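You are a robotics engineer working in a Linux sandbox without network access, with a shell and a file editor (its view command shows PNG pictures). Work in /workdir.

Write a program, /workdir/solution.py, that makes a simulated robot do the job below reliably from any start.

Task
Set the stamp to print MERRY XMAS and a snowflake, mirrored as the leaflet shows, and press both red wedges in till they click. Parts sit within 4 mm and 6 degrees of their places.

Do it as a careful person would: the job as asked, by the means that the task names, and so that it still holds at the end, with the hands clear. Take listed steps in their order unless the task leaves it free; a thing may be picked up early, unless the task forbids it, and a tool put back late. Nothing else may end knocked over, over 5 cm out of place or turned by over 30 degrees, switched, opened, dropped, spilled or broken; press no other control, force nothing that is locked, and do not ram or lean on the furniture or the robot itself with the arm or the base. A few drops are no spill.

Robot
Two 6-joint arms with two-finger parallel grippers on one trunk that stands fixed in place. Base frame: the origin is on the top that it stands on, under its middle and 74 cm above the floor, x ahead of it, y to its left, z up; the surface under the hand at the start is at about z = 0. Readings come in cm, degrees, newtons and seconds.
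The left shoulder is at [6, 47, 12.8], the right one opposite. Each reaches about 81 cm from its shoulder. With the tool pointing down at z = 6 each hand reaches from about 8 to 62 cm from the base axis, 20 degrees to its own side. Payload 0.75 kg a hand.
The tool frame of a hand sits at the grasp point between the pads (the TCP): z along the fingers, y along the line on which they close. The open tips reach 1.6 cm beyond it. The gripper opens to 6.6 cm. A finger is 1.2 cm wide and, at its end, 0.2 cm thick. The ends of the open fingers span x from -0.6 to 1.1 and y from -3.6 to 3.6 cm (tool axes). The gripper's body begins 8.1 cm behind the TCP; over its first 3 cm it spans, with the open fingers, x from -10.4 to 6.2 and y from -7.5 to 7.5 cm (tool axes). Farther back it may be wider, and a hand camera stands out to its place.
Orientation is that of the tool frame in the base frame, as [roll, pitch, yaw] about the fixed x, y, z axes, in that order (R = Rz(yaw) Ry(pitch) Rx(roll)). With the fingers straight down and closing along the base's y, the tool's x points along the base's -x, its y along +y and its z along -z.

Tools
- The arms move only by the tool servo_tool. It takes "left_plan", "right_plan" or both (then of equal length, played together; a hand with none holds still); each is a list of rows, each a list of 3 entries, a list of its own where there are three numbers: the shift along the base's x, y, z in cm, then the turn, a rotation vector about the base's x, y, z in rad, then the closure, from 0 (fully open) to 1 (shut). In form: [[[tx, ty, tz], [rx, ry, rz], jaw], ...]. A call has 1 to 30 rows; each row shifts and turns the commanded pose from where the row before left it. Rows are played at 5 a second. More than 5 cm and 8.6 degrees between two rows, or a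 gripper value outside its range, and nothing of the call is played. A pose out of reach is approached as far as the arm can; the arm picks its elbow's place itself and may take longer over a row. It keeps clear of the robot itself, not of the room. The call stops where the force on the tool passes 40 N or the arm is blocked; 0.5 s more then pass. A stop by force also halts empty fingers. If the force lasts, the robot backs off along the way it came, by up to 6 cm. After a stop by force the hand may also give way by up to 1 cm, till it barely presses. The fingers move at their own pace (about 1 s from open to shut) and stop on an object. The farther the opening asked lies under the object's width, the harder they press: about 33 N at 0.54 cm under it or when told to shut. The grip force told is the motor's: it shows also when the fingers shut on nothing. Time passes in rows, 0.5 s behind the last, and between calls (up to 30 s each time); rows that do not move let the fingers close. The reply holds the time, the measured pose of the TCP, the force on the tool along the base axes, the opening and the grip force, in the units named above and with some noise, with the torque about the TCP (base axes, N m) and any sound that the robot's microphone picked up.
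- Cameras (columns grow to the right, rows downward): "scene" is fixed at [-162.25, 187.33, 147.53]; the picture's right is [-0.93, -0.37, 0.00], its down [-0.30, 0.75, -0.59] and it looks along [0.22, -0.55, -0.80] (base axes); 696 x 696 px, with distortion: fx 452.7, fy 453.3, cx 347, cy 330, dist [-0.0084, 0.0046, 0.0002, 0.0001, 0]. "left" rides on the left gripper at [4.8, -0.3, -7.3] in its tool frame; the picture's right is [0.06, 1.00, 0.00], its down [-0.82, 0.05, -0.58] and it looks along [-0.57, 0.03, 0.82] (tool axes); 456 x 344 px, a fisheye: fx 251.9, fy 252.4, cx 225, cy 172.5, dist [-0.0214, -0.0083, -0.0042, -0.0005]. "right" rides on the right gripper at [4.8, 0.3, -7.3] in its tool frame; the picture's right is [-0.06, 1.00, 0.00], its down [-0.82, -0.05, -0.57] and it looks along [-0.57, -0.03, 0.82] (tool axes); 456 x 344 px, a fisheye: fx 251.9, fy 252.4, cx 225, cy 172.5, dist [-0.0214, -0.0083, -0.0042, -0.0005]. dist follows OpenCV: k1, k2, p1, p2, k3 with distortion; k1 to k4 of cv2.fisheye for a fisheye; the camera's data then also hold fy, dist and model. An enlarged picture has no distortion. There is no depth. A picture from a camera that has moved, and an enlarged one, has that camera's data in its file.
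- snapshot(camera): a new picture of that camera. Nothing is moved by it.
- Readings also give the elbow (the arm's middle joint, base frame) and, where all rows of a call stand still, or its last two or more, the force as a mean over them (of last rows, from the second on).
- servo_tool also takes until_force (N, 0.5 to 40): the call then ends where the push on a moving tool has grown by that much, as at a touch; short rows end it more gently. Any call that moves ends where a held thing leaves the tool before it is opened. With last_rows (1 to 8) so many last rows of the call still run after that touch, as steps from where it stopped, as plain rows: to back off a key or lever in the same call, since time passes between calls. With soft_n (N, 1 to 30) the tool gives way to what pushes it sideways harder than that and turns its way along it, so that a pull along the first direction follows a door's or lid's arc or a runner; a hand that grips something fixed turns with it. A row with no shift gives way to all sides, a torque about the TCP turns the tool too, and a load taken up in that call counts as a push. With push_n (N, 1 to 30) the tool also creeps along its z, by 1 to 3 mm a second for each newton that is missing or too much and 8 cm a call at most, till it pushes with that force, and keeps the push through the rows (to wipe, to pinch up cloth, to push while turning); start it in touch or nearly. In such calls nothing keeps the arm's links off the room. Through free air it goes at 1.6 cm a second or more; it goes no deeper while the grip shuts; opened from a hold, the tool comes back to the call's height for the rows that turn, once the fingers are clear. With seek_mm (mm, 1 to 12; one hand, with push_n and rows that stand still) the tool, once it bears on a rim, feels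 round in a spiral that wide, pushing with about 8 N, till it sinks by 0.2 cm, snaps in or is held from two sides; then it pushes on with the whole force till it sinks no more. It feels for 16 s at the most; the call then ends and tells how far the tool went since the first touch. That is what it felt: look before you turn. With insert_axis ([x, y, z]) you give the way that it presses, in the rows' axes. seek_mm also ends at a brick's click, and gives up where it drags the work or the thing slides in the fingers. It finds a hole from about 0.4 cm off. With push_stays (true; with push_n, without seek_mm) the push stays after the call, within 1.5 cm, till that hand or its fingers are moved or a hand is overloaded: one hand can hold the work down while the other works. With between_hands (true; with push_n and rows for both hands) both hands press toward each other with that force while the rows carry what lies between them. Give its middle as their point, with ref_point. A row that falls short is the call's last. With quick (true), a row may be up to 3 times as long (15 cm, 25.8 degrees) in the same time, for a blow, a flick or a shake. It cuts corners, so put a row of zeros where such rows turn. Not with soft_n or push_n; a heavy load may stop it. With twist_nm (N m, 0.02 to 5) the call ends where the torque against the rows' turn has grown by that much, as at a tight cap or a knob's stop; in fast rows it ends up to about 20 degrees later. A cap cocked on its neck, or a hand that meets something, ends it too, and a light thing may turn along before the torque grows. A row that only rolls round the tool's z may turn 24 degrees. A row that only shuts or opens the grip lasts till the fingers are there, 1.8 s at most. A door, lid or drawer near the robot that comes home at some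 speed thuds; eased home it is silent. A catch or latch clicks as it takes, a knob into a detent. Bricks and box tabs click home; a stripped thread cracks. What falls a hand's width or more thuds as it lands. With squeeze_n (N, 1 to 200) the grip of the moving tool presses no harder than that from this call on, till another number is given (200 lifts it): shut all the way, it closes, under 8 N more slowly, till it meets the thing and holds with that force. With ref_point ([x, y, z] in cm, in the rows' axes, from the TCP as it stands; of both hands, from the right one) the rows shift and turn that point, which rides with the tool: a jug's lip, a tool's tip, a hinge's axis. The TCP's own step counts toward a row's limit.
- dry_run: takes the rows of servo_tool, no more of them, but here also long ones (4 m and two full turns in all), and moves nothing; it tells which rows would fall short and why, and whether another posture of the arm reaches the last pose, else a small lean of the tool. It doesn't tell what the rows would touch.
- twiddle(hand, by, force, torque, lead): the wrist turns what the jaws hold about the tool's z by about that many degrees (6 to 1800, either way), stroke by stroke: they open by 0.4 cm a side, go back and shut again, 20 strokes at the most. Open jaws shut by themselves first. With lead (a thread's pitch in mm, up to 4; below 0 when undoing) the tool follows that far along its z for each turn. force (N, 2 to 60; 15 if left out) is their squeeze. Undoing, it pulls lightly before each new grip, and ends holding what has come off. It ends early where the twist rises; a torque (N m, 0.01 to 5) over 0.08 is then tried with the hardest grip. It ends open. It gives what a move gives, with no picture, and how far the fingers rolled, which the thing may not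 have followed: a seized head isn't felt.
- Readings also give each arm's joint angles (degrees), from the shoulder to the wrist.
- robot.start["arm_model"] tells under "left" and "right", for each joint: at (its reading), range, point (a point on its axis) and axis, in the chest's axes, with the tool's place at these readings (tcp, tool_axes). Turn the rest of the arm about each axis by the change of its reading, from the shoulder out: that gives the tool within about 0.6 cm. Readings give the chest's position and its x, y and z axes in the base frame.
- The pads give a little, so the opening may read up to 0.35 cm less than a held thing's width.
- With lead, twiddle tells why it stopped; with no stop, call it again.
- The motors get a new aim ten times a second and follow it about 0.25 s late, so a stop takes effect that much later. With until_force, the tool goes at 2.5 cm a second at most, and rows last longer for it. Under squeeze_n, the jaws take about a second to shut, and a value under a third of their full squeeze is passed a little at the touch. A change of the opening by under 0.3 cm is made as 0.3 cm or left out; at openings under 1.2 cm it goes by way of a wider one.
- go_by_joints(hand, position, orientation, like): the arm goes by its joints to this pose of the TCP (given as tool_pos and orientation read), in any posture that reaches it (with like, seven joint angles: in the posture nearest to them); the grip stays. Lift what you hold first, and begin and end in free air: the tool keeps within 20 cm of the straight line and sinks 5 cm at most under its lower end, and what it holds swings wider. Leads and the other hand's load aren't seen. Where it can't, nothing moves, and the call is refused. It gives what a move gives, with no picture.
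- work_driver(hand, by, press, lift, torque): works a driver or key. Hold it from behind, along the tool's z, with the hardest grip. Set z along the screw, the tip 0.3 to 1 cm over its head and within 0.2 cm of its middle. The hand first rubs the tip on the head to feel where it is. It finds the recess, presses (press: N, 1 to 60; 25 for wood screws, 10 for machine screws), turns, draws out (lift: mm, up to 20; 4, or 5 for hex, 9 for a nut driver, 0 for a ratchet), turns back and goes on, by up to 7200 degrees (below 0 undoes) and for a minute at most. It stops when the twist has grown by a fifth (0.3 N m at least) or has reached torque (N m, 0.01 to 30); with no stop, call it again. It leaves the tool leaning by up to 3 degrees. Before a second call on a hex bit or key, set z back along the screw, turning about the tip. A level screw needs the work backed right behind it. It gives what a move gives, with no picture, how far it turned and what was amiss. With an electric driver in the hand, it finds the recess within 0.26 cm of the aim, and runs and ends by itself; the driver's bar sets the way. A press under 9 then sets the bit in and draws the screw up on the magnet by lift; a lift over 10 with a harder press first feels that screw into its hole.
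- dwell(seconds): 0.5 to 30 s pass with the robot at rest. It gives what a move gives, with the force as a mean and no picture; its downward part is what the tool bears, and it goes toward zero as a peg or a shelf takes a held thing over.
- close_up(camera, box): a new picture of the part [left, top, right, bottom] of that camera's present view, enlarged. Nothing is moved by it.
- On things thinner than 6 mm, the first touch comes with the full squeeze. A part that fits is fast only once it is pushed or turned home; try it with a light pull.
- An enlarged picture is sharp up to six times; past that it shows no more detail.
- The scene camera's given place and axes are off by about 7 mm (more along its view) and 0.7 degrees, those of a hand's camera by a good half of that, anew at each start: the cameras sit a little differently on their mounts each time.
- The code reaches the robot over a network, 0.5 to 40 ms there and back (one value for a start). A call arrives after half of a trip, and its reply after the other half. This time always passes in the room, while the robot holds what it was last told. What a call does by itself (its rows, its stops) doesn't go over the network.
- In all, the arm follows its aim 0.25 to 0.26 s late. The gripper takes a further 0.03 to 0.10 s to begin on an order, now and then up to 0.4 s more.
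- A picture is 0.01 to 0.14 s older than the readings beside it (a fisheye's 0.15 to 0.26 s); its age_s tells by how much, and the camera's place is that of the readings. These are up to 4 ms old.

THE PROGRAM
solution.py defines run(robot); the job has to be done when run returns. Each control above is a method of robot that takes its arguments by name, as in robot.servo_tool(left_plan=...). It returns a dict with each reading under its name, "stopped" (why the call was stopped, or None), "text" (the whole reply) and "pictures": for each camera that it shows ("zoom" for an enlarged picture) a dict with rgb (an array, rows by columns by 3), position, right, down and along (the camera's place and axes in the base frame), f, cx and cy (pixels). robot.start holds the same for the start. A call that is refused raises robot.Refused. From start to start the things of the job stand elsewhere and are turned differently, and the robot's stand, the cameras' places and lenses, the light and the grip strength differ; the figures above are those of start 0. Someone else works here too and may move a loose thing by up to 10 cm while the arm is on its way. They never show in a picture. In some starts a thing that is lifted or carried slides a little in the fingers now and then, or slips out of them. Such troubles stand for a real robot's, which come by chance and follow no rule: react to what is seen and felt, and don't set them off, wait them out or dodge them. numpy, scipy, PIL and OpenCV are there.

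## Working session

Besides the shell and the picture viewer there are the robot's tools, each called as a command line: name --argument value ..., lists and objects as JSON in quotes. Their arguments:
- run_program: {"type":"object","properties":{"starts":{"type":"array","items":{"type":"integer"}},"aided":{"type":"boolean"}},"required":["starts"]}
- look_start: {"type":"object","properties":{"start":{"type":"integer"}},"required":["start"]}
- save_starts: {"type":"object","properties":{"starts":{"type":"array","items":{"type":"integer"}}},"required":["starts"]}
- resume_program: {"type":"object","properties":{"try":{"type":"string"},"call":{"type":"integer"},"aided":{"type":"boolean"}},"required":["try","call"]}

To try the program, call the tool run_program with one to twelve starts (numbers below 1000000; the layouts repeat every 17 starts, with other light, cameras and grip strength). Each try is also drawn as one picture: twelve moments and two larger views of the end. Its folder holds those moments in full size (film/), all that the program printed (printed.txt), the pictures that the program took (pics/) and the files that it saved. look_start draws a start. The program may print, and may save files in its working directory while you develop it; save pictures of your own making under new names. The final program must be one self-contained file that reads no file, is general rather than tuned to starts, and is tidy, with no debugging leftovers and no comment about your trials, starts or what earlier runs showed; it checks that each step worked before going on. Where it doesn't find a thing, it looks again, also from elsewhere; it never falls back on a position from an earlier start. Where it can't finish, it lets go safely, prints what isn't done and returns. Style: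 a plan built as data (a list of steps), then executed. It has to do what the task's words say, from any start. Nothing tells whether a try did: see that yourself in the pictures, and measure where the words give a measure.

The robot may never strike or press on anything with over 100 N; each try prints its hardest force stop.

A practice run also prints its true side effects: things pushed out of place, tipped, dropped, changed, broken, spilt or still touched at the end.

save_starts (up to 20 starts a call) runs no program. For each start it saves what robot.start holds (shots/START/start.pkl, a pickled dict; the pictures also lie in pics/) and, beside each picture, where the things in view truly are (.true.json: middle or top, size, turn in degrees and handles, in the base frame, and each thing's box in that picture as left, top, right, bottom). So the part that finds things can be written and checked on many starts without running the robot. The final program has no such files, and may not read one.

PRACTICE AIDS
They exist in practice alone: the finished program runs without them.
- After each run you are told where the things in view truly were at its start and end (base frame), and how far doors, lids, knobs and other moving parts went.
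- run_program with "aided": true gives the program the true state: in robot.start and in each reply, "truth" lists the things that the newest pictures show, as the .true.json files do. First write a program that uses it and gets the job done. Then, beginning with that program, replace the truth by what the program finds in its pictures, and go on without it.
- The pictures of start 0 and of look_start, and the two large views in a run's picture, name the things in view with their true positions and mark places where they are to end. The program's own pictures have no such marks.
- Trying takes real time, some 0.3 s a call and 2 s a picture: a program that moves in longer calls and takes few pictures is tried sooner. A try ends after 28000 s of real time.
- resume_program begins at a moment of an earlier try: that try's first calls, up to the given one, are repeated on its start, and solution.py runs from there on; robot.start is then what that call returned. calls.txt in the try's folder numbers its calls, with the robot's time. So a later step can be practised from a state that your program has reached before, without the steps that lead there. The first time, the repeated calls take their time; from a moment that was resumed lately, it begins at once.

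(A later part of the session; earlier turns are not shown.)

```bash
cd /workdir && cat src/40_arm.py src/50_room.py
```

```text
# ---------------------------------------------------------------- the arm

# The corners of a finger, with a little to spare, in the tool's axes and from the face of its pad.
FINGER = np.array([(x, y, z) for z, xs, ys in ((1.7, (-0.25, 1.05), (0, 0.35)), (-4, (-1.15, 2.5), (0, 2.8)))
                   for x in xs for y in ys])


class Trouble(Exception):
    """Something did not work; the step that met it looks again and retries."""


def hand_down(yaw, lean=0.0):
    """Fingers down, the camera on the side opposite to the heading yaw; lean tips the wrist towards the heading."""
    return turn("z", yaw) @ turn("y", 180 + lean)


class Arm:
    """The right arm. Poses given and told are true poses: the readings corrected by the calibration."""

    JOINTS = [0, 1, 3, 4, 5, 6]
    PLAY = np.radians([0.24, 0.38, 0.4, 0, 0.07, 0.28])     # how far, at least, friction keeps each joint behind its aim
    STIFFNESS = np.degrees([310, 310, 380, 200, 200, 100])  # N cm per rad
    TOUCH, BEARING, HARDEST = 5, 12, 33                     # N
    OPEN = 6.6
    REST = 3        # still rows after a move, so that the next picture shows the arm at rest

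    def __init__(self, robot):
        self.robot = robot
        model, chest = robot.start["arm_model"]["right"], np.array(robot.start["chest position"])
        self.zero = np.radians(model["at"])[self.JOINTS]
        self.limits = np.radians(model["range"])[self.JOINTS]
        self.axes = unit(np.array(model["axis"])[self.JOINTS])
        self.points = np.array(model["point"])[self.JOINTS] + chest
        self.home = from_axes(model["tool_axes"], np.array(model["tcp"]) + chest)
        self.offsets, self.play, self.closure, self.clicks = np.zeros(6), np.zeros(6), 0.0, 0
        self.missed = []        # goals that the arm fell short of
        self.note(robot.start)
        picture = robot.start["pictures"]["right"]
        self.lens, self.balance = Lens(picture), table_balance(picture)
        camera = from_axes([picture[axis] for axis in ("right", "down", "along")], picture["position"])
        self.given_mount = self.mount = inv(self.forward(self.joints)) @ camera

    def note(self, reply):
        self.reply = reply
        read = pose_of(Rotation.from_euler("xyz", reply["right_orientation"], degrees=True).as_matrix(),
                       reply["right_tool_pos"])
        self.joints = self.refine(read, np.radians(reply["right_joint angles"])[self.JOINTS])[0]
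        self.width = reply["right_grip_width"]
        self.push = reply.get("right_mean force", reply["right_ft_force"])[2]
        self.clicks += any(sound in str(reply.get("heard")) for sound in ("snap", "click"))

    @property
    def pose(self):
        return self.forward(self.joints + self.offsets)

    @property
    def camera(self):
        return self.pose @ self.mount

    @property
    def holds(self):
        return bool(self.closure == 1 and self.width > 1)

    def bearing(self, point):
        """The direction (degrees) from the shoulder to a point."""
        return np.degrees(np.arctan2(point[1] - self.points[1, 1], point[0] - self.points[1, 0]))

    def chain(self, joints):
        """The tool's pose and its Jacobian."""
        pose, axes, points = np.eye(4), [], []
        turns = Rotation.from_rotvec(self.axes * (joints - self.zero)[:, None]).as_matrix()
        for axis, point, rotation in zip(self.axes, self.points, turns):
            axes.append(pose[:3, :3] @ axis)
            points.append(apply(pose, point))
            pose = pose @ pose_of(rotation, point - rotation @ point)
        pose = pose @ self.home
        return pose, np.vstack([np.cross(axes, pose[:3, 3] - np.array(points)).T, np.transpose(axes)])

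    def forward(self, joints):
        return self.chain(joints)[0]

    def refine(self, goal, joints):
        for _ in range(25):
            pose, jacobian = self.chain(joints)
            step = np.linalg.lstsq(jacobian, gap_between(pose, goal), rcond=None)[0]
            joints = joints + step / max(1, abs(step).max() / 0.5)
            if abs(step).max() < 1e-5:
                return joints, True
        return joints, False

    def solve(self, goal, margin=6):
        """The joint readings at which the tool is truly at goal, or None where that is not well within reach."""
        wrist = apply(goal, (0, 0, -20)) - self.points[1]
        if norm(wrist) > 59.8 - 0.1 * margin:
            return None
        bearing = np.arctan2(wrist[1], wrist[0])
        roll = np.radians(wrapped(np.degrees(bearing - np.arctan2(goal[1, 1], goal[0, 1])) + 90))
        joints, solved = self.refine(goal, np.array([bearing, 0.3, 1.6, 0, 1.2, roll]))
        joints = np.radians(wrapped(np.degrees(joints - self.offsets)))
        room = np.minimum(joints - self.limits[:, 0], self.limits[:, 1] - joints)
        return joints if solved and room.min() > np.radians(margin) and joints[4] > 0.19 + 0.01 * margin else None

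    def line(self, start, end, step=3.0):
        """Poses along a straight line between two postures, with the hand turning the way the joints allow."""
        first, last = self.forward(start), self.forward(end)
        count = int(max(norm(last[:3, 3] - first[:3, 3]) / step, abs(end - start).max() / 0.13,
                        norm(gap_between(first, last)[3:]) / 0.11)) + 1
        while True:
            poses = [pose_of(self.forward(start + (end - start) * share)[:3, :3],
                             first[:3, 3] + (last[:3, 3] - first[:3, 3]) * share)
                     for share in np.linspace(0, 1, count + 1)]
            if all(norm(gap_between(a, b)[3:]) < 0.14 for a, b in zip(poses, poses[1:])):
                return poses
            count += 1 + count // 5

    def rows(self, poses):
        gaps = [gap_between(a, b) for a, b in zip(poses, poses[1:])]
        return [[gap[:3].tolist(), gap[3:].tolist(), self.closure] for gap in gaps]

    def play_rows(self, rows, **options):
        for first in range(0, len(rows), 30):
            self.note(self.robot.servo_tool(right_plan=rows[first:first + 30], **options))
            if self.reply["stopped"]:
                break
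        return self.reply["stopped"]

    def drive(self, goal, step=3.0):
        """One straight move towards goal; the aim first crosses each joint's play, which in the shoulder grows with reach."""
        start, wanted = self.joints, self.aim_for(goal) - self.joints
        moving, way = abs(wanted) > np.radians(0.03), np.sign(wanted)
        play = self.PLAY * [1, np.interp(start[2], (1.0, 2.4), (1.9, 1.0)), 1, 1, 1, 1]
        lead = np.where(moving, way * play, self.play)
        poses = [self.forward(start + self.play)] + self.line(start + lead, start + lead + wanted * moving, step)
        if self.play_rows(self.rows(poses + poses[-1:] * self.REST)):
            self.play = np.zeros(6)
            raise Trouble(self.reply["stopped"].split(";")[0])
        went = way * (self.joints - start)
        stuck = moving & (went < np.minimum(0.3 * abs(wanted), np.radians(0.12)))
        overshoot = np.clip(went - abs(wanted), 0, 2 * play) * (moving & (abs(wanted) < np.radians(4)))
        self.play = np.where(stuck, 0.6 * lead, lead - 0.7 * way * overshoot)

    def aim_for(self, goal):
        """Joint readings for goal. A small sideways step is left to the wrist, whose joints do not stick."""
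        target = self.solve(goal, margin=1)
        if target is None:
            raise Trouble("a pose is out of reach")
        pose, jacobian = self.chain(self.joints + self.offsets)
        gap, wanted = gap_between(pose, goal), target - self.joints
        for held in ([0, 1, 2], [0]):
            step = wanted.copy()
            step[held] = 0
            step[3:5] += np.linalg.lstsq(jacobian[:3, 3:5], gap[:3] - jacobian[:3] @ step, rcond=None)[0]
            step[5] += jacobian[3:, 5] @ (gap[3:] - jacobian[3:] @ step)
            left = gap - jacobian @ step
            if norm(left[:3]) < 0.06 and norm(left[3:]) < 0.014 and abs(wanted[held]).max() < 0.012:
                step[5] *= abs(step[5]) > 0.008
                return self.joints + step
        return target

    def move(self, goal, within=0.3, step=3.0, rounds=4):
        """Goes straight to goal and trims until the tool is that close, as far as the rounds allow."""
        for _ in range(rounds):
            self.drive(goal, step)
            gap = gap_between(self.pose, goal)
            if self.push > self.BEARING:
                if norm(gap[:3]) > within + 0.3:
                    raise Trouble("the hand bears on something")
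                self.ease()
                return
            if norm(gap[:3]) < within and norm(gap[3:]) < 0.02 + 0.05 * within:
                return
            if norm(gap[:3]) > 3:
                break
        if norm(gap[:3]) > within + 0.8:
            self.missed.append(goal)
            raise Trouble("the arm fell short")

    def nudge(self, height):
        self.play_rows(self.rows([np.eye(4)] + [shift(0, 0, height)] * (1 + self.REST)))

    def touch(self, depth):
        """Goes straight down in small steps until the tool bears on something, which has to be within that depth."""
        lowest = self.pose[2, 3] - depth
        for _ in range(30):
            if self.push > self.TOUCH:
                return
            if self.pose[2, 3] < lowest:
                break
            self.nudge(-0.15)
            trace("   touch", self.reply["right_mean force"], round(self.pose[2, 3] - lowest - depth, 2))  # DEBUG
        raise Trouble("the hand meets nothing")

    def ease(self):
        """Raises the aim until the tool no longer bears on anything."""
        for _ in range(20):
            if self.push < self.TOUCH - 1:
                return
            self.nudge(0.2)

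    def press(self):
        """Pushes straight down, ever harder, until something clicks or the push is at its limit; then lets up."""
        aim, clicks, start = self.joints + self.play, self.clicks, self.pose
        step = -2.5 * self.chain(self.joints)[1][2] / self.STIFFNESS
        aims = [self.forward(aim)]
        while (self.clicks == clicks and self.push < self.HARDEST and len(aims) < 20
               and norm(gap_between(start, self.pose)[:3]) < 1):
            aims.append(self.forward(aim + len(aims) * step))
            if self.play_rows(self.rows(aims[-2:] + aims[-1:] * self.REST)):
                return
            trace("   press", self.reply["right_mean force"], gap_between(start, self.pose)[:3], self.clicks)  # DEBUG
        self.play_rows(self.rows(aims[::-1] + aims[:1] * self.REST))

    def allows(self, postures):
        """Whether the robot's own check lets the arm go through these postures in straight lines."""
        poses = [self.forward(self.joints)]
        for start, end in zip([self.joints] + postures[:-1], postures):
            line = self.line(start, end, 6.0)
            poses += line[:0:-5][::-1]
        return "every row is in reach" in self.robot.dry_run(right_plan=self.rows(poses)[:30])["text"]

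    def grip(self, opening, squeeze=200):
        self.closure = float(np.clip(1 - opening / self.OPEN, 0, 1))
        self.play_rows(self.rows([np.eye(4)] * 4), squeeze_n=squeeze)

    def release(self, spare):
        """Lessens the squeeze before the fingers open; a sudden release can flick a light part over."""
        for squeeze in (8, 2) * self.holds:
            self.grip(0, squeeze)
        self.grip(self.width + spare, 2)

    def view_of(self, picture):
        fingers = [apply(self.pose, (FINGER + [0, self.width / 2, 0]) * [1, side, 1]) for side in (1, -1)]
        return View(picture, self.balance, self.camera, fingers)

    def zoom(self, point, radius):
        """An enlarged picture of what lies within that radius of a point."""
        point = apply(inv(self.camera), point)
        half = np.clip(self.lens.f * np.arctan(radius / norm(point)), 36, 150)
        centre = np.clip(self.lens.project(point), half, self.lens.size - half)
        reply = self.robot.close_up(camera="right", box=np.r_[centre - half, centre + half].tolist())
        return self.view_of(reply["pictures"]["zoom"])

    def snapshot(self):
        return self.view_of(self.robot.snapshot(camera="right")["pictures"]["right"])

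    def calibrate(self, sightings):
        """Fits joint offsets and the camera's mount to sightings of one thing that stands on the table.

        A sighting holds the joint readings and the thing's pose in the camera's frame. Returns how far off (cm) each is.
        """
        def gaps(values):
            mount, thing = self.given_mount @ small_move(values[6:12]), on_table(*values[12:])
            return np.array([gap_between(self.forward(joints + values[:6]) @ mount @ seen, thing)
                             for joints, seen in sightings])

        def residuals(values):
            return np.r_[(gaps(values) / np.r_[[0.06] * 3, [0.003] * 3]).ravel(),
                         values[:6] / 0.04, values[6:9] / 0.4, values[9:12] / 0.008]

        first = self.forward(sightings[0][0] + self.offsets) @ self.mount @ sightings[0][1]
        guess = np.r_[self.offsets, move_of(inv(self.given_mount) @ self.mount), first[:2, 3], yaw_of(first)]
        values = least_squares(residuals, guess, loss="soft_l1", f_scale=2.5, x_scale="jac").x
        self.offsets, self.mount = values[:6], self.given_mount @ small_move(values[6:12])
        return norm(gaps(values)[:, :3], axis=1)


# ---------------------------------------------------------------- moving about

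CARRY = 4.2         # how high a carried part's underside goes


def backed(tool, by):
    """The tool raised by that much; a tool that leans far also draws back the way it leans."""
    slope = tool[:2, 2] / tool[2, 2]
    return shift(*by * unit(slope) * max(norm(slope) - 0.3, 0), by) @ tool


def distance_to_box(points, pose, size):
    beyond = abs(apply(inv(pose), points) - [0, 0, size[2] / 2]) - np.array(size) / 2
    return norm(np.maximum(beyond, 0), axis=-1)


class Mover:
    """Chooses poses and routes that keep the hand's body off the table, the things on it and the robot."""

    BODY = np.array([(x, side * y, z) for side in (1, -1) for x, y, z in
                     [(-10.4, 2.5, -9), (-10.4, 2.5, -16), (-7, 2.5, -8.1), (6.2, 2.2, -7.3), (6.2, 2.2, -11),
                      (2, 7.5, -8.1), (-2, 7.5, -8.1), (2, 7.5, -12), (-2, 7.5, -12), (3, 4, -20), (-3, 4, -20)]])
    POSTS = np.array([(0, 0, 6.0, 9), (0, 0, 3.5, 200), (6, -47, 6.5, 16)])   # the robot's own: x, y, radius, height
    LEAFLET_SLOPE = 0.5
    HUB = (27, -30, 14)

    def __init__(self, arm):
        self.arm, self.leaflet, self.margin = arm, None, 3.4
        self.leeway = 0.8           # how much nearer to the robot a pose must be able to go
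        self.boxes = list           # gives (pose, size) of the things on the table

    def room_at(self, pose):
        """How far the hand's body is from the robot's own posts."""
        body = apply(pose, self.BODY)[:, None]
        beside, above = norm(body[..., :2] - self.POSTS[:, :2], axis=2) - self.POSTS[:, 2], body[..., 2] - self.POSTS[:, 3]
        return np.hypot(np.maximum(beside, 0), np.maximum(above, 0)).min()

    def is_clear(self, pose, spare=0.0):
        body, margin = apply(pose, self.BODY), self.margin + spare
        if self.room_at(pose) < margin:
            return False
        low = body[body[:, 2] < 4.9 + spare]
        if len(low) and (low[:, 2].min() < 0.7 + spare or low[:, 1].max() > -7.4 - spare
                         or any(distance_to_box(low, *box).min() < 2 + spare for box in self.boxes())):
            return False
        if self.leaflet is None:
            return True
        ahead, _, height = apply(inv(self.leaflet), body).T
        return bool(np.all(ahead < self.LEAFLET_SLOPE * height - margin))

    def admits(self, *poses, spare=0.6):
        """Whether the poses are clear and in reach, with some room to spare for what is only planned."""
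        return (all(self.is_clear(pose, spare) for pose in poses)
                and all(self.arm.solve(pose, 1.5 + 7.5 * spare) is not None for pose in poses))

    def leg_is_clear(self, start, end):
        offsets = self.arm.offsets
        return all(self.is_clear(pose) and self.arm.solve(pose, margin=0) is not None
                   for pose in self.arm.line(start + offsets, end + offsets)[1:-1])

    def hubs_from(self, posture):
        hubs = [self.arm.solve(shift(*self.HUB) @ hand_down(heading)) for heading in range(0, 360, 30)]
        hubs = sorted((hub for hub in hubs if hub is not None), key=lambda hub: abs(hub[5] - posture[5]))
        return itertools.islice((hub for hub in hubs if self.leg_is_clear(posture, hub)), 2)

    def routes(self, goal):
        start, end = self.arm.joints, self.arm.solve(goal, margin=1)
        if end is None:
            return
        if self.leg_is_clear(start, end):
            yield [end]
        for first, last in itertools.product(self.hubs_from(start), self.hubs_from(end)):
            yield [first, last, end]

    def reaches(self, pose):
        """Whether the hand can come down to a pose. Close to the robot, its own check has the last word."""
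        if not self.admits(pose, backed(pose, CARRY)) or any(is_like(pose, missed) for missed in self.arm.missed):
            return False
        if self.room_at(pose) > 7.5:
            return True
        to_post = min(self.POSTS[:, :2] - pose[:2, 3], key=norm)
        nearer = shift(*self.leeway * unit(to_post), 0) @ pose
        descent = [self.arm.solve(backed(nearer, height), margin=1) for height in np.linspace(CARRY, -0.3, 7)]
        return all(posture is not None for posture in descent) and any(
            self.arm.allows(route + descent) for route in itertools.islice(self.routes(backed(pose, CARRY)), 2))

    def go(self, goal, within=0.6):
        """Takes the hand through free air to goal. Tells whether there was a way."""
        for route in self.routes(goal):
            if self.arm.allows(route):
                for posture in route[:-1]:
                    self.arm.move(self.arm.forward(posture + self.arm.offsets), within=3)
                self.arm.move(goal, within)
                return True
        return False

    def viewpoint(self, point, distance, heading, lean):
        """The pose from which the camera sees a point past the fingers."""
        sight = np.radians(9 if self.arm.holds else 18)
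        seen_at = self.arm.mount[:3, 3] + distance * np.array([-np.sin(sight), 0, np.cos(sight)])
        return shift(*point) @ hand_down(heading, lean) @ shift(*-seen_at)

    def look_at(self, point, distance, heading=None, lean=18):
        """Goes to the admitted viewpoint that is nearest to this heading and lean. Tells whether there was one."""
        if self.arm.closure and not self.arm.holds:
            self.arm.grip(Arm.OPEN)
        bearing = self.arm.bearing(point) if heading is None else heading
        choices = sorted(itertools.product(range(-180, 180, 30), range(-30, 43, 6)),
                         key=lambda choice: abs(choice[0]) / 6 + abs(choice[1] - lean))
        poses = (self.viewpoint(point, distance, bearing + by, tip) for by, tip in choices)
        return any(self.go(pose, within=2) for pose in itertools.islice(filter(self.admits, poses), 12))
```

```bash
cd /workdir && cat src/60_scout.py src/65_grips.py
```

```text
# ---------------------------------------------------------------- what lies where

class Part:
    """A block or a wedge. Its frame lies under its middle when it stands upright. An unread block has no sign."""

    def __init__(self, sign, pose):
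        self.sign, self.pose = sign, pose
        self.known_top = sign in GLYPHS
        self.origin = self

    def at(self, pose):
        """The same part, thought of at another pose."""
        thought = copy(self)
        thought.pose = pose
        return thought

    @property
    def body_size(self):
        return np.array(WEDGE_SIZE if self.sign == WEDGE else BODY_SIZE)

    @property
    def size(self):
        return np.array(WEDGE_SIZE if self.sign == WEDGE else BLOCK_SIZE)

    @property
    def colour(self):
        return RED if self.sign == WEDGE else WOOD

    @property
    def centre(self):
        return apply(self.pose, (0, 0, self.size[2] / 2))

    @property
    def reversible(self):
        return self.sign not in GLYPHS or GLYPHS[self.sign].reversible

    def corners(self, margin=0.05):
        return box_corners(self.pose, self.size, margin)

    def solid(self):
        """What the part hides, with some to spare; its own sign stays in sight."""
        return box_corners(self.pose, self.body_size + (0.24, 0.24, 0))

    def edges(self, eye, grazing=0.0):
        if self.sign in GLYPHS and unit(eye - (0, 0, FACE_HEIGHT))[2] > 0.3:
            return block_edges(self.sign, eye)
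        return plain_box_edges(self.body_size, self.colour, eye, grazing)

    def fit(self, view, guess, slack, reaches, solids=()):
        """Fits the part to a picture. A plain face seen at a flat angle may or may not show its colour."""
        angles = (0,) if self.sign in GLYPHS else (0, 0.28) if self.sign == WEDGE else (0, 0.8)
        return max((fit_pose(view, guess, partial(self.edges, grazing=grazing), slack, reaches, solids)
                    for grazing in angles), key=lambda fit: fit.support)


def stance_of(part):
    """A level frame on the table under a resting part, along its edges, and the part's size in that frame."""
    flat = part.pose[:3, np.argmin(abs(part.pose[2, :3]))]
    frame = on_table(*part.centre[:2], np.degrees(np.arctan2(flat[1], flat[0])))
    return frame, abs(inv(frame) @ part.pose)[:3, :3].round() @ part.size


class Scout:
    """Keeps track of the holder and the parts. The poses of the parts in the holder are given in its frame."""

    TILES = [(x, y, 0) for x, ys in ((28, (-22, -37, -52)), (42, (-52, -37, -22, -7)), (28, (-7,)), (14, (-9, -22, -37)),
                                     (2, (-25,)), (15, (6,)), (30, (6,)), (42, (6, -66)), (28, (-66,)), (16, (-60,)))
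             for y in ys]
    ALL_ROUND = [(0, 18), (0, -12), (90, -12), (180, -12), (270, -12)]     # heading and lean: from above, from the sides
    NEARBY = (0.25, 0.25, 0.08, 0.006, 0.006, 0.015)     # slack of a fit: the holder where it was last seen
    SEATED = (0.3, 0.1, 0.1, 0.03, 0.03, 0.03)           # slack of a fit: a part in its groove

    def __init__(self, arm, mover):
        self.arm, self.mover, self.reader = arm, mover, SignReader()
        self.holder, self.loose, self.placed, self.surveys = None, [], [], 0
        mover.boxes = self.boxes

    def boxes(self, without=None):
        """(pose, size) of each thing on the table."""
        boxes = [(part.pose, part.size) for part in self.loose if part is not without]
        boxes += [(self.holder @ part.pose, part.size) for part in self.placed]
        return boxes + [(self.holder, HOLDER_SIZE)] * (self.holder is not None)

    def contents(self, without=None):
        return [part.solid() for part in self.placed if part is not without]

    def holder_solids(self, without=None):
        """The holder and the parts in it, as solids that hide what lies behind them."""
        return [apply(self.holder, solid) for solid in [box_corners(np.eye(4), HOLDER_SIZE), *self.contents(without)]]

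    def solids(self, without=None):
        """All known things as solids."""
        return self.holder_solids() + [part.corners(0.1) for part in self.loose if part is not without]

    def search_holder(self, slack):
        last_seen = [] if self.holder is None else [self.holder[:3, 3]]
        for by, place in itertools.product((0, 90), last_seen + self.TILES):
            if self.mover.look_at(place, 34, self.arm.bearing(place) + by):
                fit = find_holder(self.arm.zoom(place, 13), place, 13, slack, self.contents())
                if fit:
                    self.holder = fit.pose
                    return
        raise Trouble("the holder is nowhere to be seen")

    def calibrate(self):
        """Views the holder from all round to learn how the hand's true pose differs from its readings."""
        sightings = []
        for distance, by, lean in [(28, 0, 12), (24, 70, 24), (18, 140, 0), (26, 100, -10), (17, 0, 30), (26, -70, -4),
                                   (18, -140, 18), (15, -80, 6)]:
            centre = apply(self.holder, (0, 0, HOLDER_TOP))
            if self.mover.look_at(centre, distance, self.arm.bearing(centre) + by, lean):
                view = self.arm.zoom(centre, 9)
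                fit = find_holder(view, centre, 10, LOOSE)
                if fit:
                    sightings.append((self.arm.joints, view.to_camera @ fit.pose))
                    misses = self.arm.calibrate(sightings)
                    self.holder = levelled(self.arm.camera @ sightings[-1][1])
        trace("cal", misses.round(2))  # DEBUG
        if len(sightings) < 5 or misses.max() > 0.4:
            raise Trouble("the views of the holder do not agree")

    def on_free_table(self, point):
        inside = np.all(abs(apply(inv(self.holder), point)[:2]) < (5.9, 4.3))
        return not inside and apply(inv(self.mover.leaflet), point)[0] < 0

    def blocks_in(self, view, centre, half):
        blocks = []
        for _, sign, pose in self.reader.find(view, shift(*centre[:2], FACE_HEIGHT), half, least=0.7):
            part = Part(sign, pose)
            fit = best_fit(part.fit(view, pose @ turn("z", by), LEVEL, FINE) for by in turns_alike(sign))
            part.pose = levelled(fit.pose)
            if fit.support > 0.5 and view.shows(part.corners()[1::2]).all():
                blocks.append(part)
        return blocks

    def parts_in(self, view, centre, half):
        parts = self.blocks_in(view, centre, half)
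        solids = [part.corners(0.1) for part in parts] + self.holder_solids()
        parts += find_boxes(view, centre, half, WEDGE, solids) + find_boxes(view, centre, half, None, solids)
        return [part for part in parts if self.on_free_table(part.centre)]

    def survey(self, held):
        """Lists the loose parts anew, each time from another side, until none is missing. Tells whether all are there."""
        found, by = [], (0, 60, -60)[self.surveys % 3]
        self.surveys += 1
        for tile in self.TILES:
            if not Counter(SIGNS) - Counter(part.sign for part in found + self.placed + held):
                break
            if self.mover.look_at(tile, 34, self.arm.bearing(tile) + by):
                seen, found = found + self.parts_in(self.arm.zoom(tile, 12), tile, 11), []
                for part in sorted(seen, key=lambda part: part.sign is None):
                    if all(norm(part.centre - known.centre) > 1.3 for known in found):
                        found.append(part)
        self.loose = found
        trace("survey", "".join(sorted(str(part.sign)[0] for part in found)))  # DEBUG
        return len(found + self.placed + held) >= len(SIGNS)

    def find_stray(self):
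        """Points that fill a part which has fallen on or against the holder, or None: the space that all views show taken."""
        points = apply(self.holder, np.mgrid[-8.5:8.6:0.25, -7:7.1:0.25, 0.4:5.3:0.25].reshape(3, -1, 20).transpose(1, 2, 0))
        possible = np.all([distance_to_box(points, *box) > 0.12 for box in self.boxes()], 0) & (points[..., 1] < 2)
        centre, sightings = apply(self.holder, (0, 0, HOLDER_TOP)), 0
        for by, lean in self.ALL_ROUND:
            if self.mover.look_at(centre, 24, yaw_of(self.holder) + by, lean):
                view = self.arm.zoom(centre, 10)
                self.refit_holder(view)
                rgb, solids = view.sample(view.project(points)), self.solids()
                behind = view.eye + (points - view.eye) * view.eye[2] / (view.eye[2] - points[..., 2:])
                sightings += (is_wood(rgb) | is_red(rgb)) & view.shows(behind, solids[1:])
                possible &= ~(is_grey(rgb) & view.shows(points, solids))
        points = points[possible & (sightings >= 2)]
        crowd = max((points[norm(points - point, axis=1) < 1.9] for point in points), key=len, default=points)
        trace("  stray", len(points), len(crowd), len(crowd) and apply(inv(self.holder), crowd).min(0), len(crowd) and apply(inv(self.holder), crowd).max(0))  # DEBUG
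        return crowd if len(crowd) > 40 else None

    def find_ribs(self, view, wedge):
        poses = [wedge.pose @ turned_about_middle(WEDGE_SIZE, turn("x", angle)) for angle in (0, 90, 180, 270)]
        contrasts = [rib_contrast(view, pose) or 0 for pose in poses]
        wedge.pose, wedge.known_top = poses[np.argmax(contrasts)], max(contrasts) > 0.011
        trace("  ribs", np.round(contrasts, 3), wedge.pose[:3, 2])  # DEBUG

    def find_ink(self, view, block):
        poses = [block.pose @ turned_about_middle(BODY_SIZE, turn("x", angle)) for angle in (0, 180)]
        shares = [ink_share(view, pose) for pose in poses]
        block.pose, block.known_top = poses[np.argmax(shares)], max(shares) > 0.3 + min(shares)
        trace("  ink", np.round(shares, 2), block.pose[:3, 2])  # DEBUG

    def examine(self, part):
        """Looks at a part from above and from its sides until its top shows, and turns its frame to suit."""
        heading = yaw_of(stance_of(part)[0])
        for by, lean in self.ALL_ROUND:
            if part.known_top or not self.mover.look_at(part.centre, 15, heading + by, lean):
                continue
            view = self.arm.zoom(part.centre, 2.8)
            upright = [] if part.sign == WEDGE else self.blocks_in(view, part.centre, 1.2)
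            if upright:
                part.sign, part.pose, part.known_top = upright[0].sign, upright[0].pose, True
                return
            if part.sign == WEDGE or lean > 0:
                boxes = find_boxes(view, part.centre, 1.5, WEDGE if part.sign == WEDGE else None, self.solids(part))
                if not boxes:
                    raise Trouble("a part is not where it was")
                part.sign, part.pose = boxes[0].sign, boxes[0].pose
            if part.sign == WEDGE:
                self.find_ribs(view, part)
            elif abs(part.pose[2, 2]) < 0.5:
                self.find_ink(view, part)

    def stamp_edges(self, eye):
        """The edges of the holder, and some of those of the signs in it."""
        signs = [moved_edges(part.pose, GLYPHS[part.sign].edges(apply(inv(part.pose), eye))[::4])
                 for part in self.placed if part.sign in GLYPHS]
        return np.vstack([holder_edges(eye), *signs])

    def refit_holder(self, view, solids=()):
        fit = fit_pose(view, self.holder, self.stamp_edges, self.NEARBY, COARSE, [*solids, *self.holder_solids()[1:]])
        trace("     h", round(fit.support, 2), fit.found, fit.spread[:3].round(3), gap_between(self.holder, fit.pose)[:3])  # DEBUG
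        if fit.support < 0.5 or fit.found < 25:
            raise Trouble("the holder is not where it was")
        self.holder = fit.pose

    def is_seated(self, view, part):
        """Whether the picture shows this part at its place in the holder."""
        fit = part.fit(view, self.holder @ part.pose, self.SEATED, (0.3, *FINE), self.holder_solids(part))
        gap = gap_between(part.pose, inv(self.holder) @ fit.pose)
        trace("  seated", part.sign, round(fit.support, 2), fit.found, gap[:3], np.degrees(gap[3:]).round(1))  # DEBUG
        return fit.support > 0.45 and np.all(abs(gap[:3]) < (0.4, 0.25, 0.35)) and norm(gap[3:]) < 0.1


# ---------------------------------------------------------------- choosing grips

PINCH = np.array([0.42, 0, 1.15])       # the middle of the pads' ends, in the tool's axes
SPARE = 1.1                             # how much wider than a part the fingers open to take it


def pinch_pose(tips, heading, lean, aside=0.0):
    """The tool's pose over a frame's origin, with the lowest corner of the fingertips at the height tips."""
    height = tips + 0.45 * np.cos(np.radians(lean)) + 0.55 * abs(np.sin(np.radians(lean)))
    return shift(aside, 0, height) @ hand_down(heading, lean) @ shift(*-PINCH)


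def grounded(pose, size):
    """A box with this turn, resting on the table over the origin."""
    corners = box_corners(pose, size, -0.03)
    return shift(*-corners.mean(0)[:2], -corners[:, 2].min()) @ pose


def width_in(grip, part):
    return abs(grip[:3, 1]).round() @ part.size


def pinched(grip, part):
    """The grip once the closing pads have squared the part up and brought it midway between them."""
    held, middle = inv(grip), np.array([0, 0, part.size[2] / 2])
    across = held[:3, :3] @ held[1, :3].round()
    square = Rotation.align_vectors([[0, 1, 0]], [across])[0].as_matrix()
    return inv(pose_of(square @ held[:3, :3], apply(held, middle) * [1, 0, 1]) @ shift(*-middle))


class Grips:
    """Finds grips, as the tool's pose in a part's frame, that serve both where it is taken and where it is set down."""

    FINGERS = np.array([(x, y, 1.6 - up) for up in np.arange(0, 5, 0.7)
                        for x in np.linspace(-0.15 - 0.17 * up, 0.95 + 0.26 * up, 4) for y in (0, 0.25 + 0.4 * up)])

    def __init__(self, mover, scout):
        self.mover, self.scout = mover, scout

    def has_room(self, tool, opening, without):
        """Whether the fingers, this far open, are clear of all things but one."""
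        finger = self.FINGERS + [0, opening / 2, 0]
        points = apply(tool, np.vstack([finger, finger * [1, -1, 1]]))
        return all(distance_to_box(points, *box).min() > 0.25 for box in self.scout.boxes(without))

    def serves(self, part, grip):
        """Whether the hand can take or release a loose part at its pose with this grip."""
        tool = part.pose @ grip
        return self.has_room(tool, width_in(grip, part) + SPARE, part.origin) and self.mover.reaches(tool)

    def fits_slot(self, grip, slot, holder, spare=0.6):
        """Whether a part held with this grip can be set in the slot, the fingers beside the row and over the holder."""
        tips = apply(slot @ grip, self.FINGERS[self.FINGERS[:, 2] > 1.5])
        return (abs(grip[1, 1]) > 0.95 and grip[2, 2] < -0.85 and tips[:, 2].min() > HOLDER_TOP + 0.03
                and self.mover.admits(holder @ slot @ grip, holder @ shift(-0.5, 0, CARRY) @ slot @ grip, spare=spare))

    def slot_grips(self, slot, holder):
        grips = [pinch_pose(1.32, heading, lean, aside=-0.2) for lean in (0, -8, 8, -16, 16) for heading in (0, 180)]
        return [grip for grip in grips if self.fits_slot(grip, slot, holder)]

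    def first_serving(self, grips, part):
        """(pose, grip) with the first of these grips that serves; a reversible part may count as turned end for end."""
        poses = [part.pose] + [part.pose @ turn("z", 180)] * part.reversible
        return next(((pose, grip) for grip in grips for pose in poses if self.serves(part.at(pose), grip)), None)

    def access_to(self, holder):
        """How many grips there are for the corner slot that has the fewest; those close to the robot count less."""
        return min(sum(min(self.mover.room_at(holder @ slot @ grip) / 6, 1) for grip in self.slot_grips(slot, holder))
                   for slot in (shift(x, y, FLOOR) for x in (FIRST_X, WEDGE_X) for y in ROW_Y))

    def for_shifting(self, home):
        """(grip, pose) to put the holder a little beside home, where its slots are easier to reach, if there is a need."""
        holder = levelled(self.scout.holder)
        access = self.access_to(holder)
        if access >= 3:
            return None
        poses = [shift(3.8 * np.cos(way), 3.8 * np.sin(way), 0) @ home @ turn("z", by)
                 for by in (0, -18, 18) for way in np.radians(range(0, 360, 30))]
        poses = [pose for pose in poses
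                 if all(distance_to_box(part.centre, pose, HOLDER_SIZE) > 2.5 for part in self.scout.loose)]
        grips = [pinch_pose(0.85, heading, lean, aside) for lean in (0, -12, 12) for aside in (0, -2, 2) for heading in (0, 180)]
        ranked = sorted(((self.access_to(pose), pose) for pose in poses), key=lambda choice: -choice[0])
        return next(((grip, pose) for better, pose in ranked if better > access for grip in grips
                     if self.mover.admits(holder @ raised(grip, CARRY), holder @ grip, pose @ grip, pose @ raised(grip, CARRY))), None)

    def spots(self, part):
        """Free places on the table that the arm reaches with ease, the nearest first."""
        spots = [np.array([x, y, 0.0]) for x in range(18, 42, 3) for y in range(-52, -12, 3)]
        spots = [spot for spot in spots if 27 < norm(spot - [6, -47, 0]) < 43
                 and all(distance_to_box(spot, *box) > 5 for box in self.scout.boxes(without=part.origin))]
        return sorted(spots, key=lambda spot: norm(spot - part.centre))

    def destination(self, part, grip, pose, suits=bool):
        """This pose (over the origin) at the first spot and turn that the grip serves and that suits."""
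        for spot, by in itertools.product(self.spots(part)[:24:2], sorted(range(-180, 180, 30), key=abs)):
            moved = part.at(on_table(*spot[:2], by) @ pose)
            if self.serves(moved, grip) and suits(moved):
                return moved.pose
        return None

    def for_moving(self, part, suits):
        """(grip, pose) to take a part from above and set it down, on the same side, where it suits better."""
        frame, size = stance_of(part)
        over_origin = shift(*-frame[:3, 3]) @ part.pose
        for lean, heading in itertools.product((0, -8, 8, -16, 16, -24, 24, -32, 32, -44, 40), (0, 180, 90, 270)):
            grip = inv(part.pose) @ frame @ pinch_pose(max(size[2] - 1.3, 0.4), heading, lean)
            pose = self.destination(part, grip, over_origin, suits) if self.serves(part, grip) else None
            if pose is not None:
                return grip, pose
        return None

    def turning_grips(self, part):
        """(grip, pose over the origin after the turn): the hand leans to the part's top, then over to the other side."""
        frame, size = stance_of(part)
        top = part.pose[:3, 2] if abs(part.pose[2, 2]) < 0.5 else part.pose[:3, 0]
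        frame = on_table(*part.centre[:2], np.degrees(np.arctan2(top[1], top[0])))
        for heading, lean in ((0, 36), (0, 40), (180, -44)):
            grip = inv(part.pose) @ frame @ pinch_pose(max(size[2] / 2 - 0.55, 0.25), heading, lean, aside=0.15)
            if self.serves(part, grip):
                turned = pose_of(frame[:3, :3]) @ turn("y", -80) @ inv(frame) @ part.pose
                yield grip, grounded(turned, part.size)

    def for_turning(self, part):
        for grip, turned in self.turning_grips(part):
            pose = self.destination(part, grip, turned)
            if pose is not None:
                return grip, pose
        return None

    def for_plucking(self, points, without):
        """(tool's pose, opening, tool's pose over a free place) for a thing that is known only by points that fill it."""
        spans = []
        for heading in range(0, 360, 15):
            turned = apply(turn("z", -heading), points)[:, :2]
            spans.append((np.ptp(turned[:, 1]), turn("z", heading) @ shift(*(turned.min(0) + turned.max(0)) / 2, 0)))
        heights = [tips for tips in (0.3, HOLDER_TOP + 0.1, FLOOR + BLOCK_SIZE[2] + 0.1) if tips < points[:, 2].max() - 0.1]
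        for spare, lean, (width, frame), tips in itertools.product(
                (SPARE, 0.4), (0, -16, 16), sorted(spans, key=lambda span: span[0]), heights):
            grip = pinch_pose(tips, 0, lean)
            if self.has_room(raised(frame @ grip, 0.2), width + spare, without) and self.mover.reaches(frame @ grip):
                pose = self.destination(Part(None, frame), grip, pose_of(frame[:3, :3]))
                if pose is not None:
                    return frame @ grip, width + spare, pose @ grip
        return None

    def for_resting(self, part, grip):
        """A pose on the table for a held part, on the side that is lowest now."""
        lowest = np.argmax(abs(part.pose[2, :3]))
        down = part.pose[:3, lowest] * -np.sign(part.pose[2, lowest])
        level = pose_of(Rotation.align_vectors([[0, 0, -1]], [down])[0].as_matrix()) @ part.pose
        return self.destination(part, grip, grounded(level, part.size))

    def for_pressing(self, slot):
        """The pose of the shut fingers on a wedge, in the holder's frame."""
        poses = (slot @ pinch_pose(WEDGE_SIZE[2], heading, lean, aside=-0.15)
                 for headings in ((90, 270), (0, 180)) for lean in (0, -8, 8) for heading in headings)
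        return next((pose for pose in poses if self.mover.reaches(self.scout.holder @ pose)), None)
```

```bash
cd /workdir && cat src/70_hand.py src/80_job.py
```

```text
# ---------------------------------------------------------------- taking and setting down

class Hand:
    """Takes, carries and sets parts, by sight. The grip is the tool's pose in the held part's frame."""

    IN_HAND = (0.25, 0.1, 0.2, 0.02, 0.08, 0.02)     # slack of a fit: a part between the pads
    FIRM = (0.03, 0.03, 0.02, 0.005, 0.005, 0.005)   # slack of a fit: a part that has stayed put between them
    SLIDES = [shift(*PINCH + (x, 0, z)) @ turn("y", swing) @ shift(*-PINCH)
              for swing in (0, -15, 15, -30, 30) for x in (0, -0.4, 0.4) for z in (0, 0.4, 0.8)]

    def __init__(self, arm, mover, scout):
        self.arm, self.mover, self.scout = arm, mover, scout
        self.part, self.grip, self.bore = None, None, False

    def go(self, goal):
        if not self.mover.go(goal):
            raise Trouble("there is no clear way")

    def rise(self):
        poses = [backed(self.arm.pose, by) for by in np.linspace(CARRY, 0, 5)]
        self.arm.move(next((pose for pose in poses if self.arm.solve(pose, 1) is not None), poses[0]), within=1)

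    def let_go(self, spare):
        self.arm.ease()
        self.arm.release(spare)
        self.part = None

    def relocate(self, part):
        view = self.arm.zoom(part.centre, 3)
        guesses = (shift(*part.centre + (x, y, 0)) @ turn("z", by) @ shift(*-part.centre) @ part.pose
                   for by, x, y in itertools.product((0, -12, 12), (0, -0.4, 0.4), (0, -0.4, 0.4)))
        solids = self.scout.solids(without=part)
        fit = first_good((part.fit(view, guess, level_slack(guess), (0.25, *FINE), solids) for guess in guesses), 0.8)
        trace("  loc", round(fit.support, 2), fit.found, gap_between(part.pose, fit.pose)[:3])  # DEBUG
        if fit.support < 0.58:
            raise Trouble("a part is not where it was")
        part.pose = fit.pose

    def take(self, part, grip):
        self.go(backed(part.pose @ grip, CARRY))
        self.arm.grip(width_in(grip, part) + SPARE)
        self.relocate(part)
        for height, within in ((1.7, 0.15), (0, 0.1)):
            self.arm.move(backed(part.pose @ grip, height), within, rounds=5)
            self.relocate(part)
        self.arm.grip(0)
        trace("  grip", self.arm.width, self.arm.reply["right_grasp_force"], gap_between(self.arm.pose, part.pose @ grip)[:3])  # DEBUG
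        if abs(self.arm.width + 0.1 - width_in(grip, part)) > 0.25:
            raise Trouble("the fingers missed a part")
        self.part, self.grip = part, pinched(inv(part.pose) @ self.arm.pose, part)
        self.scout.loose.remove(part)
        self.rise()
        self.look_at_part()

    def find_held(self, view, tolerance=0.0):
        """Finds how the part lies between the pads, and tells whether it was found.

        A change within the tolerance leaves the known grip as it is. A wedge's plain outline tells little,
        so a wedge counts as having slid only where that fits clearly better.
        """
        part, solids, top = self.part, self.scout.holder_solids(), (0, 0, self.part.size[2])
        fit = part.fit(view, part.pose, self.FIRM, FINE, solids)
        trace("  firm", round(fit.support, 2), fit.found, round(norm(apply(fit.pose, top) - apply(part.pose, top)), 3))  # DEBUG
        if fit.support > 0.65 and norm(apply(fit.pose, top) - apply(part.pose, top)) < tolerance:
            return True
        bonus = 0.22 if part.sign == WEDGE else -0.1
        slides = (self.arm.pose @ slide @ inv(self.grip) for slide in self.SLIDES[:1 if fit.support > 0.7 else None])
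        slid = first_good((part.fit(view, guess, self.IN_HAND, (0.25, *FINE), solids) for guess in slides), 0.75)
        if fit.support <= 0.7: trace("  slid?", round(slid.support, 2), slid.found)  # DEBUG
        if slid.support > fit.support + bonus:
            fit = slid
        change = move_of(self.grip @ inv(self.arm.pose) @ fit.pose)  # DEBUG
        trace("  held", round(fit.support, 2), fit.found, "ch", change[:3], np.degrees(change[3:]).round(1))  # DEBUG
        if fit.support < 0.45 or fit.found < 14:
            return False
        part.pose, self.grip = fit.pose, inv(fit.pose) @ self.arm.pose
        return True

    def view_held(self, point, radius):
        """A picture of a point of the tool, with the held part put where the known grip has it."""
        if not self.arm.holds:
            raise Trouble("a part has slipped out")
        self.part.pose = self.arm.pose @ inv(self.grip)
        return self.arm.zoom(apply(self.arm.pose, point), radius)

    def look_at_part(self):
        return self.find_held(self.view_held(PINCH, 3))

    def set_down(self, pose):
        self.go(backed(pose @ self.grip, CARRY))
        self.look_at_part()
        self.arm.move(backed(pose @ self.grip, 1.6), 0.25, rounds=2)
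        if self.look_at_part():
            self.arm.move(raised(pose @ self.grip, 0.5), 0.25, rounds=2)
        self.arm.touch(2.4)
        self.part.pose, self.part.known_top = pose, False
        self.scout.loose.append(self.part)
        self.let_go(SPARE)
        self.rise()

    def pluck(self, tool, opening, goal):
        """Pinches whatever lies at the tool's pose and lowers it onto the table under goal, by touch."""
        self.go(backed(tool, CARRY))
        self.arm.grip(opening)
        for height in (1.7, 0):
            self.arm.move(backed(tool, height), within=0.15)
        self.arm.grip(0)
        trace("  pluck", self.arm.width)  # DEBUG
        if not self.arm.holds:
            raise Trouble("the fingers missed a part")
        self.rise()
        self.go(backed(goal, CARRY))
        self.arm.move(raised(goal, 0.4), within=0.4)
        self.arm.touch(4)
        self.let_go(SPARE)
        self.rise()

    def look_at_holder(self):
        """The held part's pose in the holder's frame."""
        view = self.view_held((2.4, 0, 2.5), 5)
        sunk = apply(inv(self.scout.holder), self.part.pose[:3, 3])[2] < HOLDER_TOP + 0.12
        hidden = sunk and self.part.sign == WEDGE
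        if not (hidden or self.find_held(view, tolerance=0.06)):
            raise Trouble("a part has slid in the fingers")
        self.scout.refit_holder(view, [self.part.corners(0.15)])
        place = inv(self.scout.holder) @ self.part.pose
        trace("        at", place[:3, 3], np.degrees(move_of(place)[3:]).round(1), "F", self.arm.reply["right_mean force"])  # DEBUG
        return place

    def step_to(self, place):
        """One move of the held part towards a pose in the holder's frame. Gives the pose that it is then seen at."""
        self.arm.drive(self.scout.holder @ place @ self.grip)
        self.bore = self.arm.push > Arm.TOUCH
        self.arm.ease()
        return self.look_at_holder()

    def bring(self, place, within):
        for _ in range(5):
            gap = gap_between(self.step_to(place), place)
            if np.all(abs(gap[:3]) < within) and norm(gap[3:]) < 0.03:
                return
        if np.any(abs(gap[:3]) > np.array(within) + 0.25):
            raise Trouble("a part does not go where it should")

    def enter(self, place, leeway):
        """Lowers the part into the groove. Where it catches on the rim, it is lined up anew, against its drift."""
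        drift = np.zeros(2)
        for _ in range(7):
            self.bring(shift(*-drift, 1.2) @ place, (leeway, 0.05, 0.2))
            for _ in range(2):
                gap = gap_between(self.step_to(shift(*-drift, 0.3) @ place), raised(place, 0.3))
                if gap[2] > -0.27:
                    return
                if self.bore:
                    break
            trace("  caught", gap[:3])  # DEBUG
            drift = np.clip(drift - 0.5 * gap[:2], -0.12, 0.12)
        raise Trouble("a part does not go into the groove")

    def insert(self, slot):
        """Lowers the part a little short of its slot and slides it up to its neighbour.

        A block slides in the groove. A wedge has no room for that: it slides above the groove and is pressed in.
        """
        short, clicks = shift(-0.4, 0, 0) @ slot, self.arm.clicks
        self.go(self.scout.holder @ raised(short, CARRY - FLOOR) @ self.grip)
        self.look_at_part()
        self.look_at_holder()
        self.bring(raised(short, 2.9), (0.15, 0.15, 0.4))
        self.bring(raised(short, 1.45), (0.2, 0.15, 0.3))
        if self.part.sign == WEDGE:
            self.enter(slot, 0.08)
            self.arm.touch(0.9)
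            if self.arm.clicks == clicks:
                self.arm.press()
        else:
            self.enter(short, 0.2)
            self.bring(shift(0.03, 0, 0.1) @ slot, (0.17, 0.15, 0.2))
        part, self.part.pose = self.part, slot
        self.let_go(0.8)
        self.rise()
        view = self.arm.zoom(apply(self.scout.holder @ slot, (0, 0, 1)), 6)
        self.scout.refit_holder(view, [apply(self.scout.holder, part.corners(0.12))])
        if not self.scout.is_seated(view, part) and part.sign != WEDGE:
            raise Trouble("a part does not sit in its place")
        self.scout.placed.append(part)

    def press(self, pose):
        """Presses with the shut fingers towards this pose in the holder's frame."""
        self.go(self.scout.holder @ raised(pose, CARRY))
        self.arm.grip(0)
        for height in (2, 1.2):
            self.arm.move(self.scout.holder @ raised(pose, height), within=0.15)
            self.scout.refit_holder(self.arm.zoom(apply(self.scout.holder, (-3, 0, HOLDER_TOP)), 6))
        for height in (0.8, 0.4, 0.15, -0.1):
            if self.arm.push < Arm.TOUCH:
                self.arm.drive(self.scout.holder @ raised(pose, height))
        self.arm.touch(0.6)
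        self.arm.press()
        self.rise()

    def shift_holder(self, grip, goal):
        """Takes the empty holder by the rib between its grooves and lifts it over to goal."""
        self.go(self.scout.holder @ raised(grip, CARRY))
        self.arm.grip(3.7)
        for height in (1.7, 0):
            self.scout.refit_holder(self.arm.zoom(self.scout.holder[:3, 3], 7))
            self.arm.move(self.scout.holder @ raised(grip, height), within=0.15)
        self.arm.grip(0)
        if not self.arm.holds:
            raise Trouble("the fingers missed the holder")
        for pose, height in ((self.scout.holder, 1.3), (goal, 1.3), (goal, 0.5)):
            self.arm.move(raised(pose @ grip, height), step=0.6)
        self.arm.touch(1.3)
        self.let_go(SPARE)
        self.rise()


# ---------------------------------------------------------------- the job

class Job:
    """The steps of the plan. Each checks its result, and raises Trouble where it is not as it should be."""

    def __init__(self, robot):
        self.robot, self.arm = robot, Arm(robot)
        self.mover = Mover(self.arm)
        self.scout = Scout(self.arm, self.mover)
        self.grips, self.hand = Grips(self.mover, self.scout), Hand(self.arm, self.mover, self.scout)
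        self.mover.leaflet = find_leaflet(self.arm.view_of(robot.start["pictures"]["right"]))
        self.calibrated = self.surveyed = False
        self.home, self.clicked = None, set()

    def make_room(self):
        rows = int(np.ceil((42 - self.arm.reply["left_tool_pos"][1]) / 3))
        if rows > 3:
            self.arm.note(self.robot.servo_tool(left_plan=[[[0, 3, 0.3], [0, 0, 0], 0]] * rows))
        if self.arm.reply["left_tool_pos"][1] < 30:
            raise Trouble("the left hand is in the way")

    def get_bearings(self):
        self.scout.search_holder(LOOSE)
        self.scout.calibrate()
        for y in (-25, -40, -10):
            leaflet = find_leaflet(self.arm.snapshot()) if self.mover.look_at((42, y, 0), 30, 0, 6) else None
            if leaflet is not None:
                self.mover.leaflet, self.mover.margin, self.calibrated = leaflet, 0.6, True
                self.home = self.scout.holder
                return
        raise Trouble("the leaflet is nowhere to be seen")

    def take_stock(self):
        """Lists the loose parts where they may have changed. One that has fallen on the holder is lifted off it."""
        for _ in range(3):
            if not self.surveyed:
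                held = [self.hand.part] if self.hand.part else []
                stray = None if self.scout.survey(held) or held else self.scout.find_stray()
                self.surveyed = True
                if stray is not None:
                    self.pluck(stray)

    def free_holder(self):
        """Shifts the holder by a few centimetres where the hand has too little room over it."""
        self.take_stock()
        for _ in range(2):
            choice = self.grips.for_shifting(self.home)
            if choice is None:
                return
            trace("shift", choice[1][:2, 3] - self.scout.holder[:2, 3], yaw_of(choice[1]) - yaw_of(self.scout.holder))  # DEBUG
            self.hand.shift_holder(*choice)
            self.scout.search_holder(LEVEL)

    def fetch(self, sign, slot):
        """Takes a part for the slot, or else turns or moves it to where it can be taken for it."""
        self.take_stock()
        parts = [part for part in self.scout.loose if part.sign in (sign, None)]
        if not parts:
            raise Trouble("the part is nowhere to be seen")
        part = min(parts, key=lambda part: (part.sign is None, tilt_of(part.pose) > 20, norm(part.centre - Mover.HUB)))
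        self.scout.examine(part)
        trace(sign, part.sign, part.centre, round(tilt_of(part.pose)))  # DEBUG
        if part.sign not in (sign, None):
            return
        if part.known_top and tilt_of(part.pose) < 20:
            grips = [grip for grip in self.grips.slot_grips(slot, self.scout.holder)
                     if self.mover.reaches(self.scout.holder @ slot @ grip)]
            choice = self.grips.first_serving(grips, part)
            if choice:
                part.pose = choice[0]
                self.hand.take(part, choice[1])
                return
            choice = grips and self.grips.for_moving(part, partial(self.grips.first_serving, grips))
        else:
            choice = self.grips.for_turning(part) or self.grips.for_moving(part, self.grips.for_turning)
        if not choice:
            self.mover.leeway = max(self.mover.leeway - 0.4, -0.4)
            return self.pluck(part.corners(0), part)
        trace("  move to", choice[1][:3, 3], round(tilt_of(choice[1])))  # DEBUG
        self.hand.take(part, choice[0])
        self.hand.set_down(choice[1])

    def pluck(self, points, part=None):
        """Puts a part that allows no proper grip where it lies onto the free table."""
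        choice = self.grips.for_plucking(points, part)
        if choice is None:
            raise Trouble("there is no way to take the part")
        self.surveyed = False
        self.hand.pluck(*choice)

    def put_aside(self):
        self.take_stock()
        self.hand.look_at_part()
        pose = self.grips.for_resting(self.hand.part, self.hand.grip)
        if pose is None:
            raise Trouble("there is no free place")
        self.hand.set_down(pose)

    def set_part(self, sign, row, x):
        slot = shift(x, ROW_Y[row], FLOOR)
        for _ in range(12):
            if self.hand.part is None:
                self.fetch(sign, slot)
            elif self.hand.part.sign == sign and self.grips.fits_slot(self.hand.grip, slot, self.scout.holder, 0):
                clicks = self.arm.clicks
                self.hand.insert(slot)
                self.clicked |= {row} if self.arm.clicks > clicks else set()
                return
            else:
                self.put_aside()
        raise Trouble("the part cannot be brought into a good grip")

    def lock(self, row, x):
        if row not in self.clicked:
            pose, clicks = self.grips.for_pressing(shift(x, ROW_Y[row], FLOOR)), self.arm.clicks
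            if pose is not None:
                self.hand.press(pose)
            if self.arm.clicks == clicks:
                raise Trouble("the wedge does not click")
            self.clicked.add(row)

    def inspect(self):
        centre = apply(self.scout.holder, (0, 0, HOLDER_TOP))
        if not self.mover.look_at(centre, 28):
            raise Trouble("there is no clear way")
        view = self.arm.zoom(centre, 7.5)
        self.scout.refit_holder(view)
        if not all([self.scout.is_seated(view, part) or part.sign == WEDGE for part in self.scout.placed]):
            raise Trouble("not every part sits in its place")

    def recover(self):
        """Gets the hand clear and empty, and forgets what may have changed."""
        self.arm.ease()
        if self.hand.part is None or not self.arm.holds:
            self.hand.let_go(SPARE)
        if self.arm.pose[2, 3] < 6.3:
            self.hand.rise()
        self.surveyed = False
        if self.calibrated:
            self.scout.search_holder(LEVEL)
        if self.hand.part is not None:
            self.put_aside()

    def withdraw(self):
        if self.hand.part is not None:
            self.put_aside()
        self.hand.go(shift(*Mover.HUB) @ hand_down(0))


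Step = namedtuple("Step", "what action arguments")

PLAN = [
    Step("moving the left hand aside", Job.make_room, ()),
    Step("finding the holder and the leaflet", Job.get_bearings, ()),
    Step("finding the parts", Job.take_stock, ()),
    Step("making room over the holder", Job.free_holder, ()),
    *(Step(f"setting {sign} in row {row + 1}", Job.set_part, (sign, row, FIRST_X - BLOCK_SIZE[0] * column))
      for row, line in enumerate(LINES) for column, sign in enumerate(line)),
    *(step for row in range(len(LINES)) for step in (
        Step(f"setting the wedge in row {row + 1}", Job.set_part, (WEDGE, row, WEDGE_X)),
        Step(f"pressing the wedge in row {row + 1} till it clicks", Job.lock, (row, WEDGE_X)))),
    Step("checking the stamp", Job.inspect, ()),
]
LEAVING = Step("taking the hand away", Job.withdraw, ())


def attempt(job, step, tries=7):
    for number in range(tries):
        try:
            if number:
                job.recover()
            step.action(job, *step.arguments)
            return True
        except (Trouble, job.robot.Refused, ValueError) as trouble:
            print(f"While {step.what}: {trouble}.")
            print("   at call", TRUTH.get("n"))  # DEBUG
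    return False


def run(robot):
    job, left = Job(robot), list(PLAN)
    while left and attempt(job, left[0]):
        left.pop(0)
    if not attempt(job, LEAVING):
        left.append(LEAVING)
    print("Not done: " + "; ".join(step.what for step in left) + "." if left else "The stamp is set and locked.")
```

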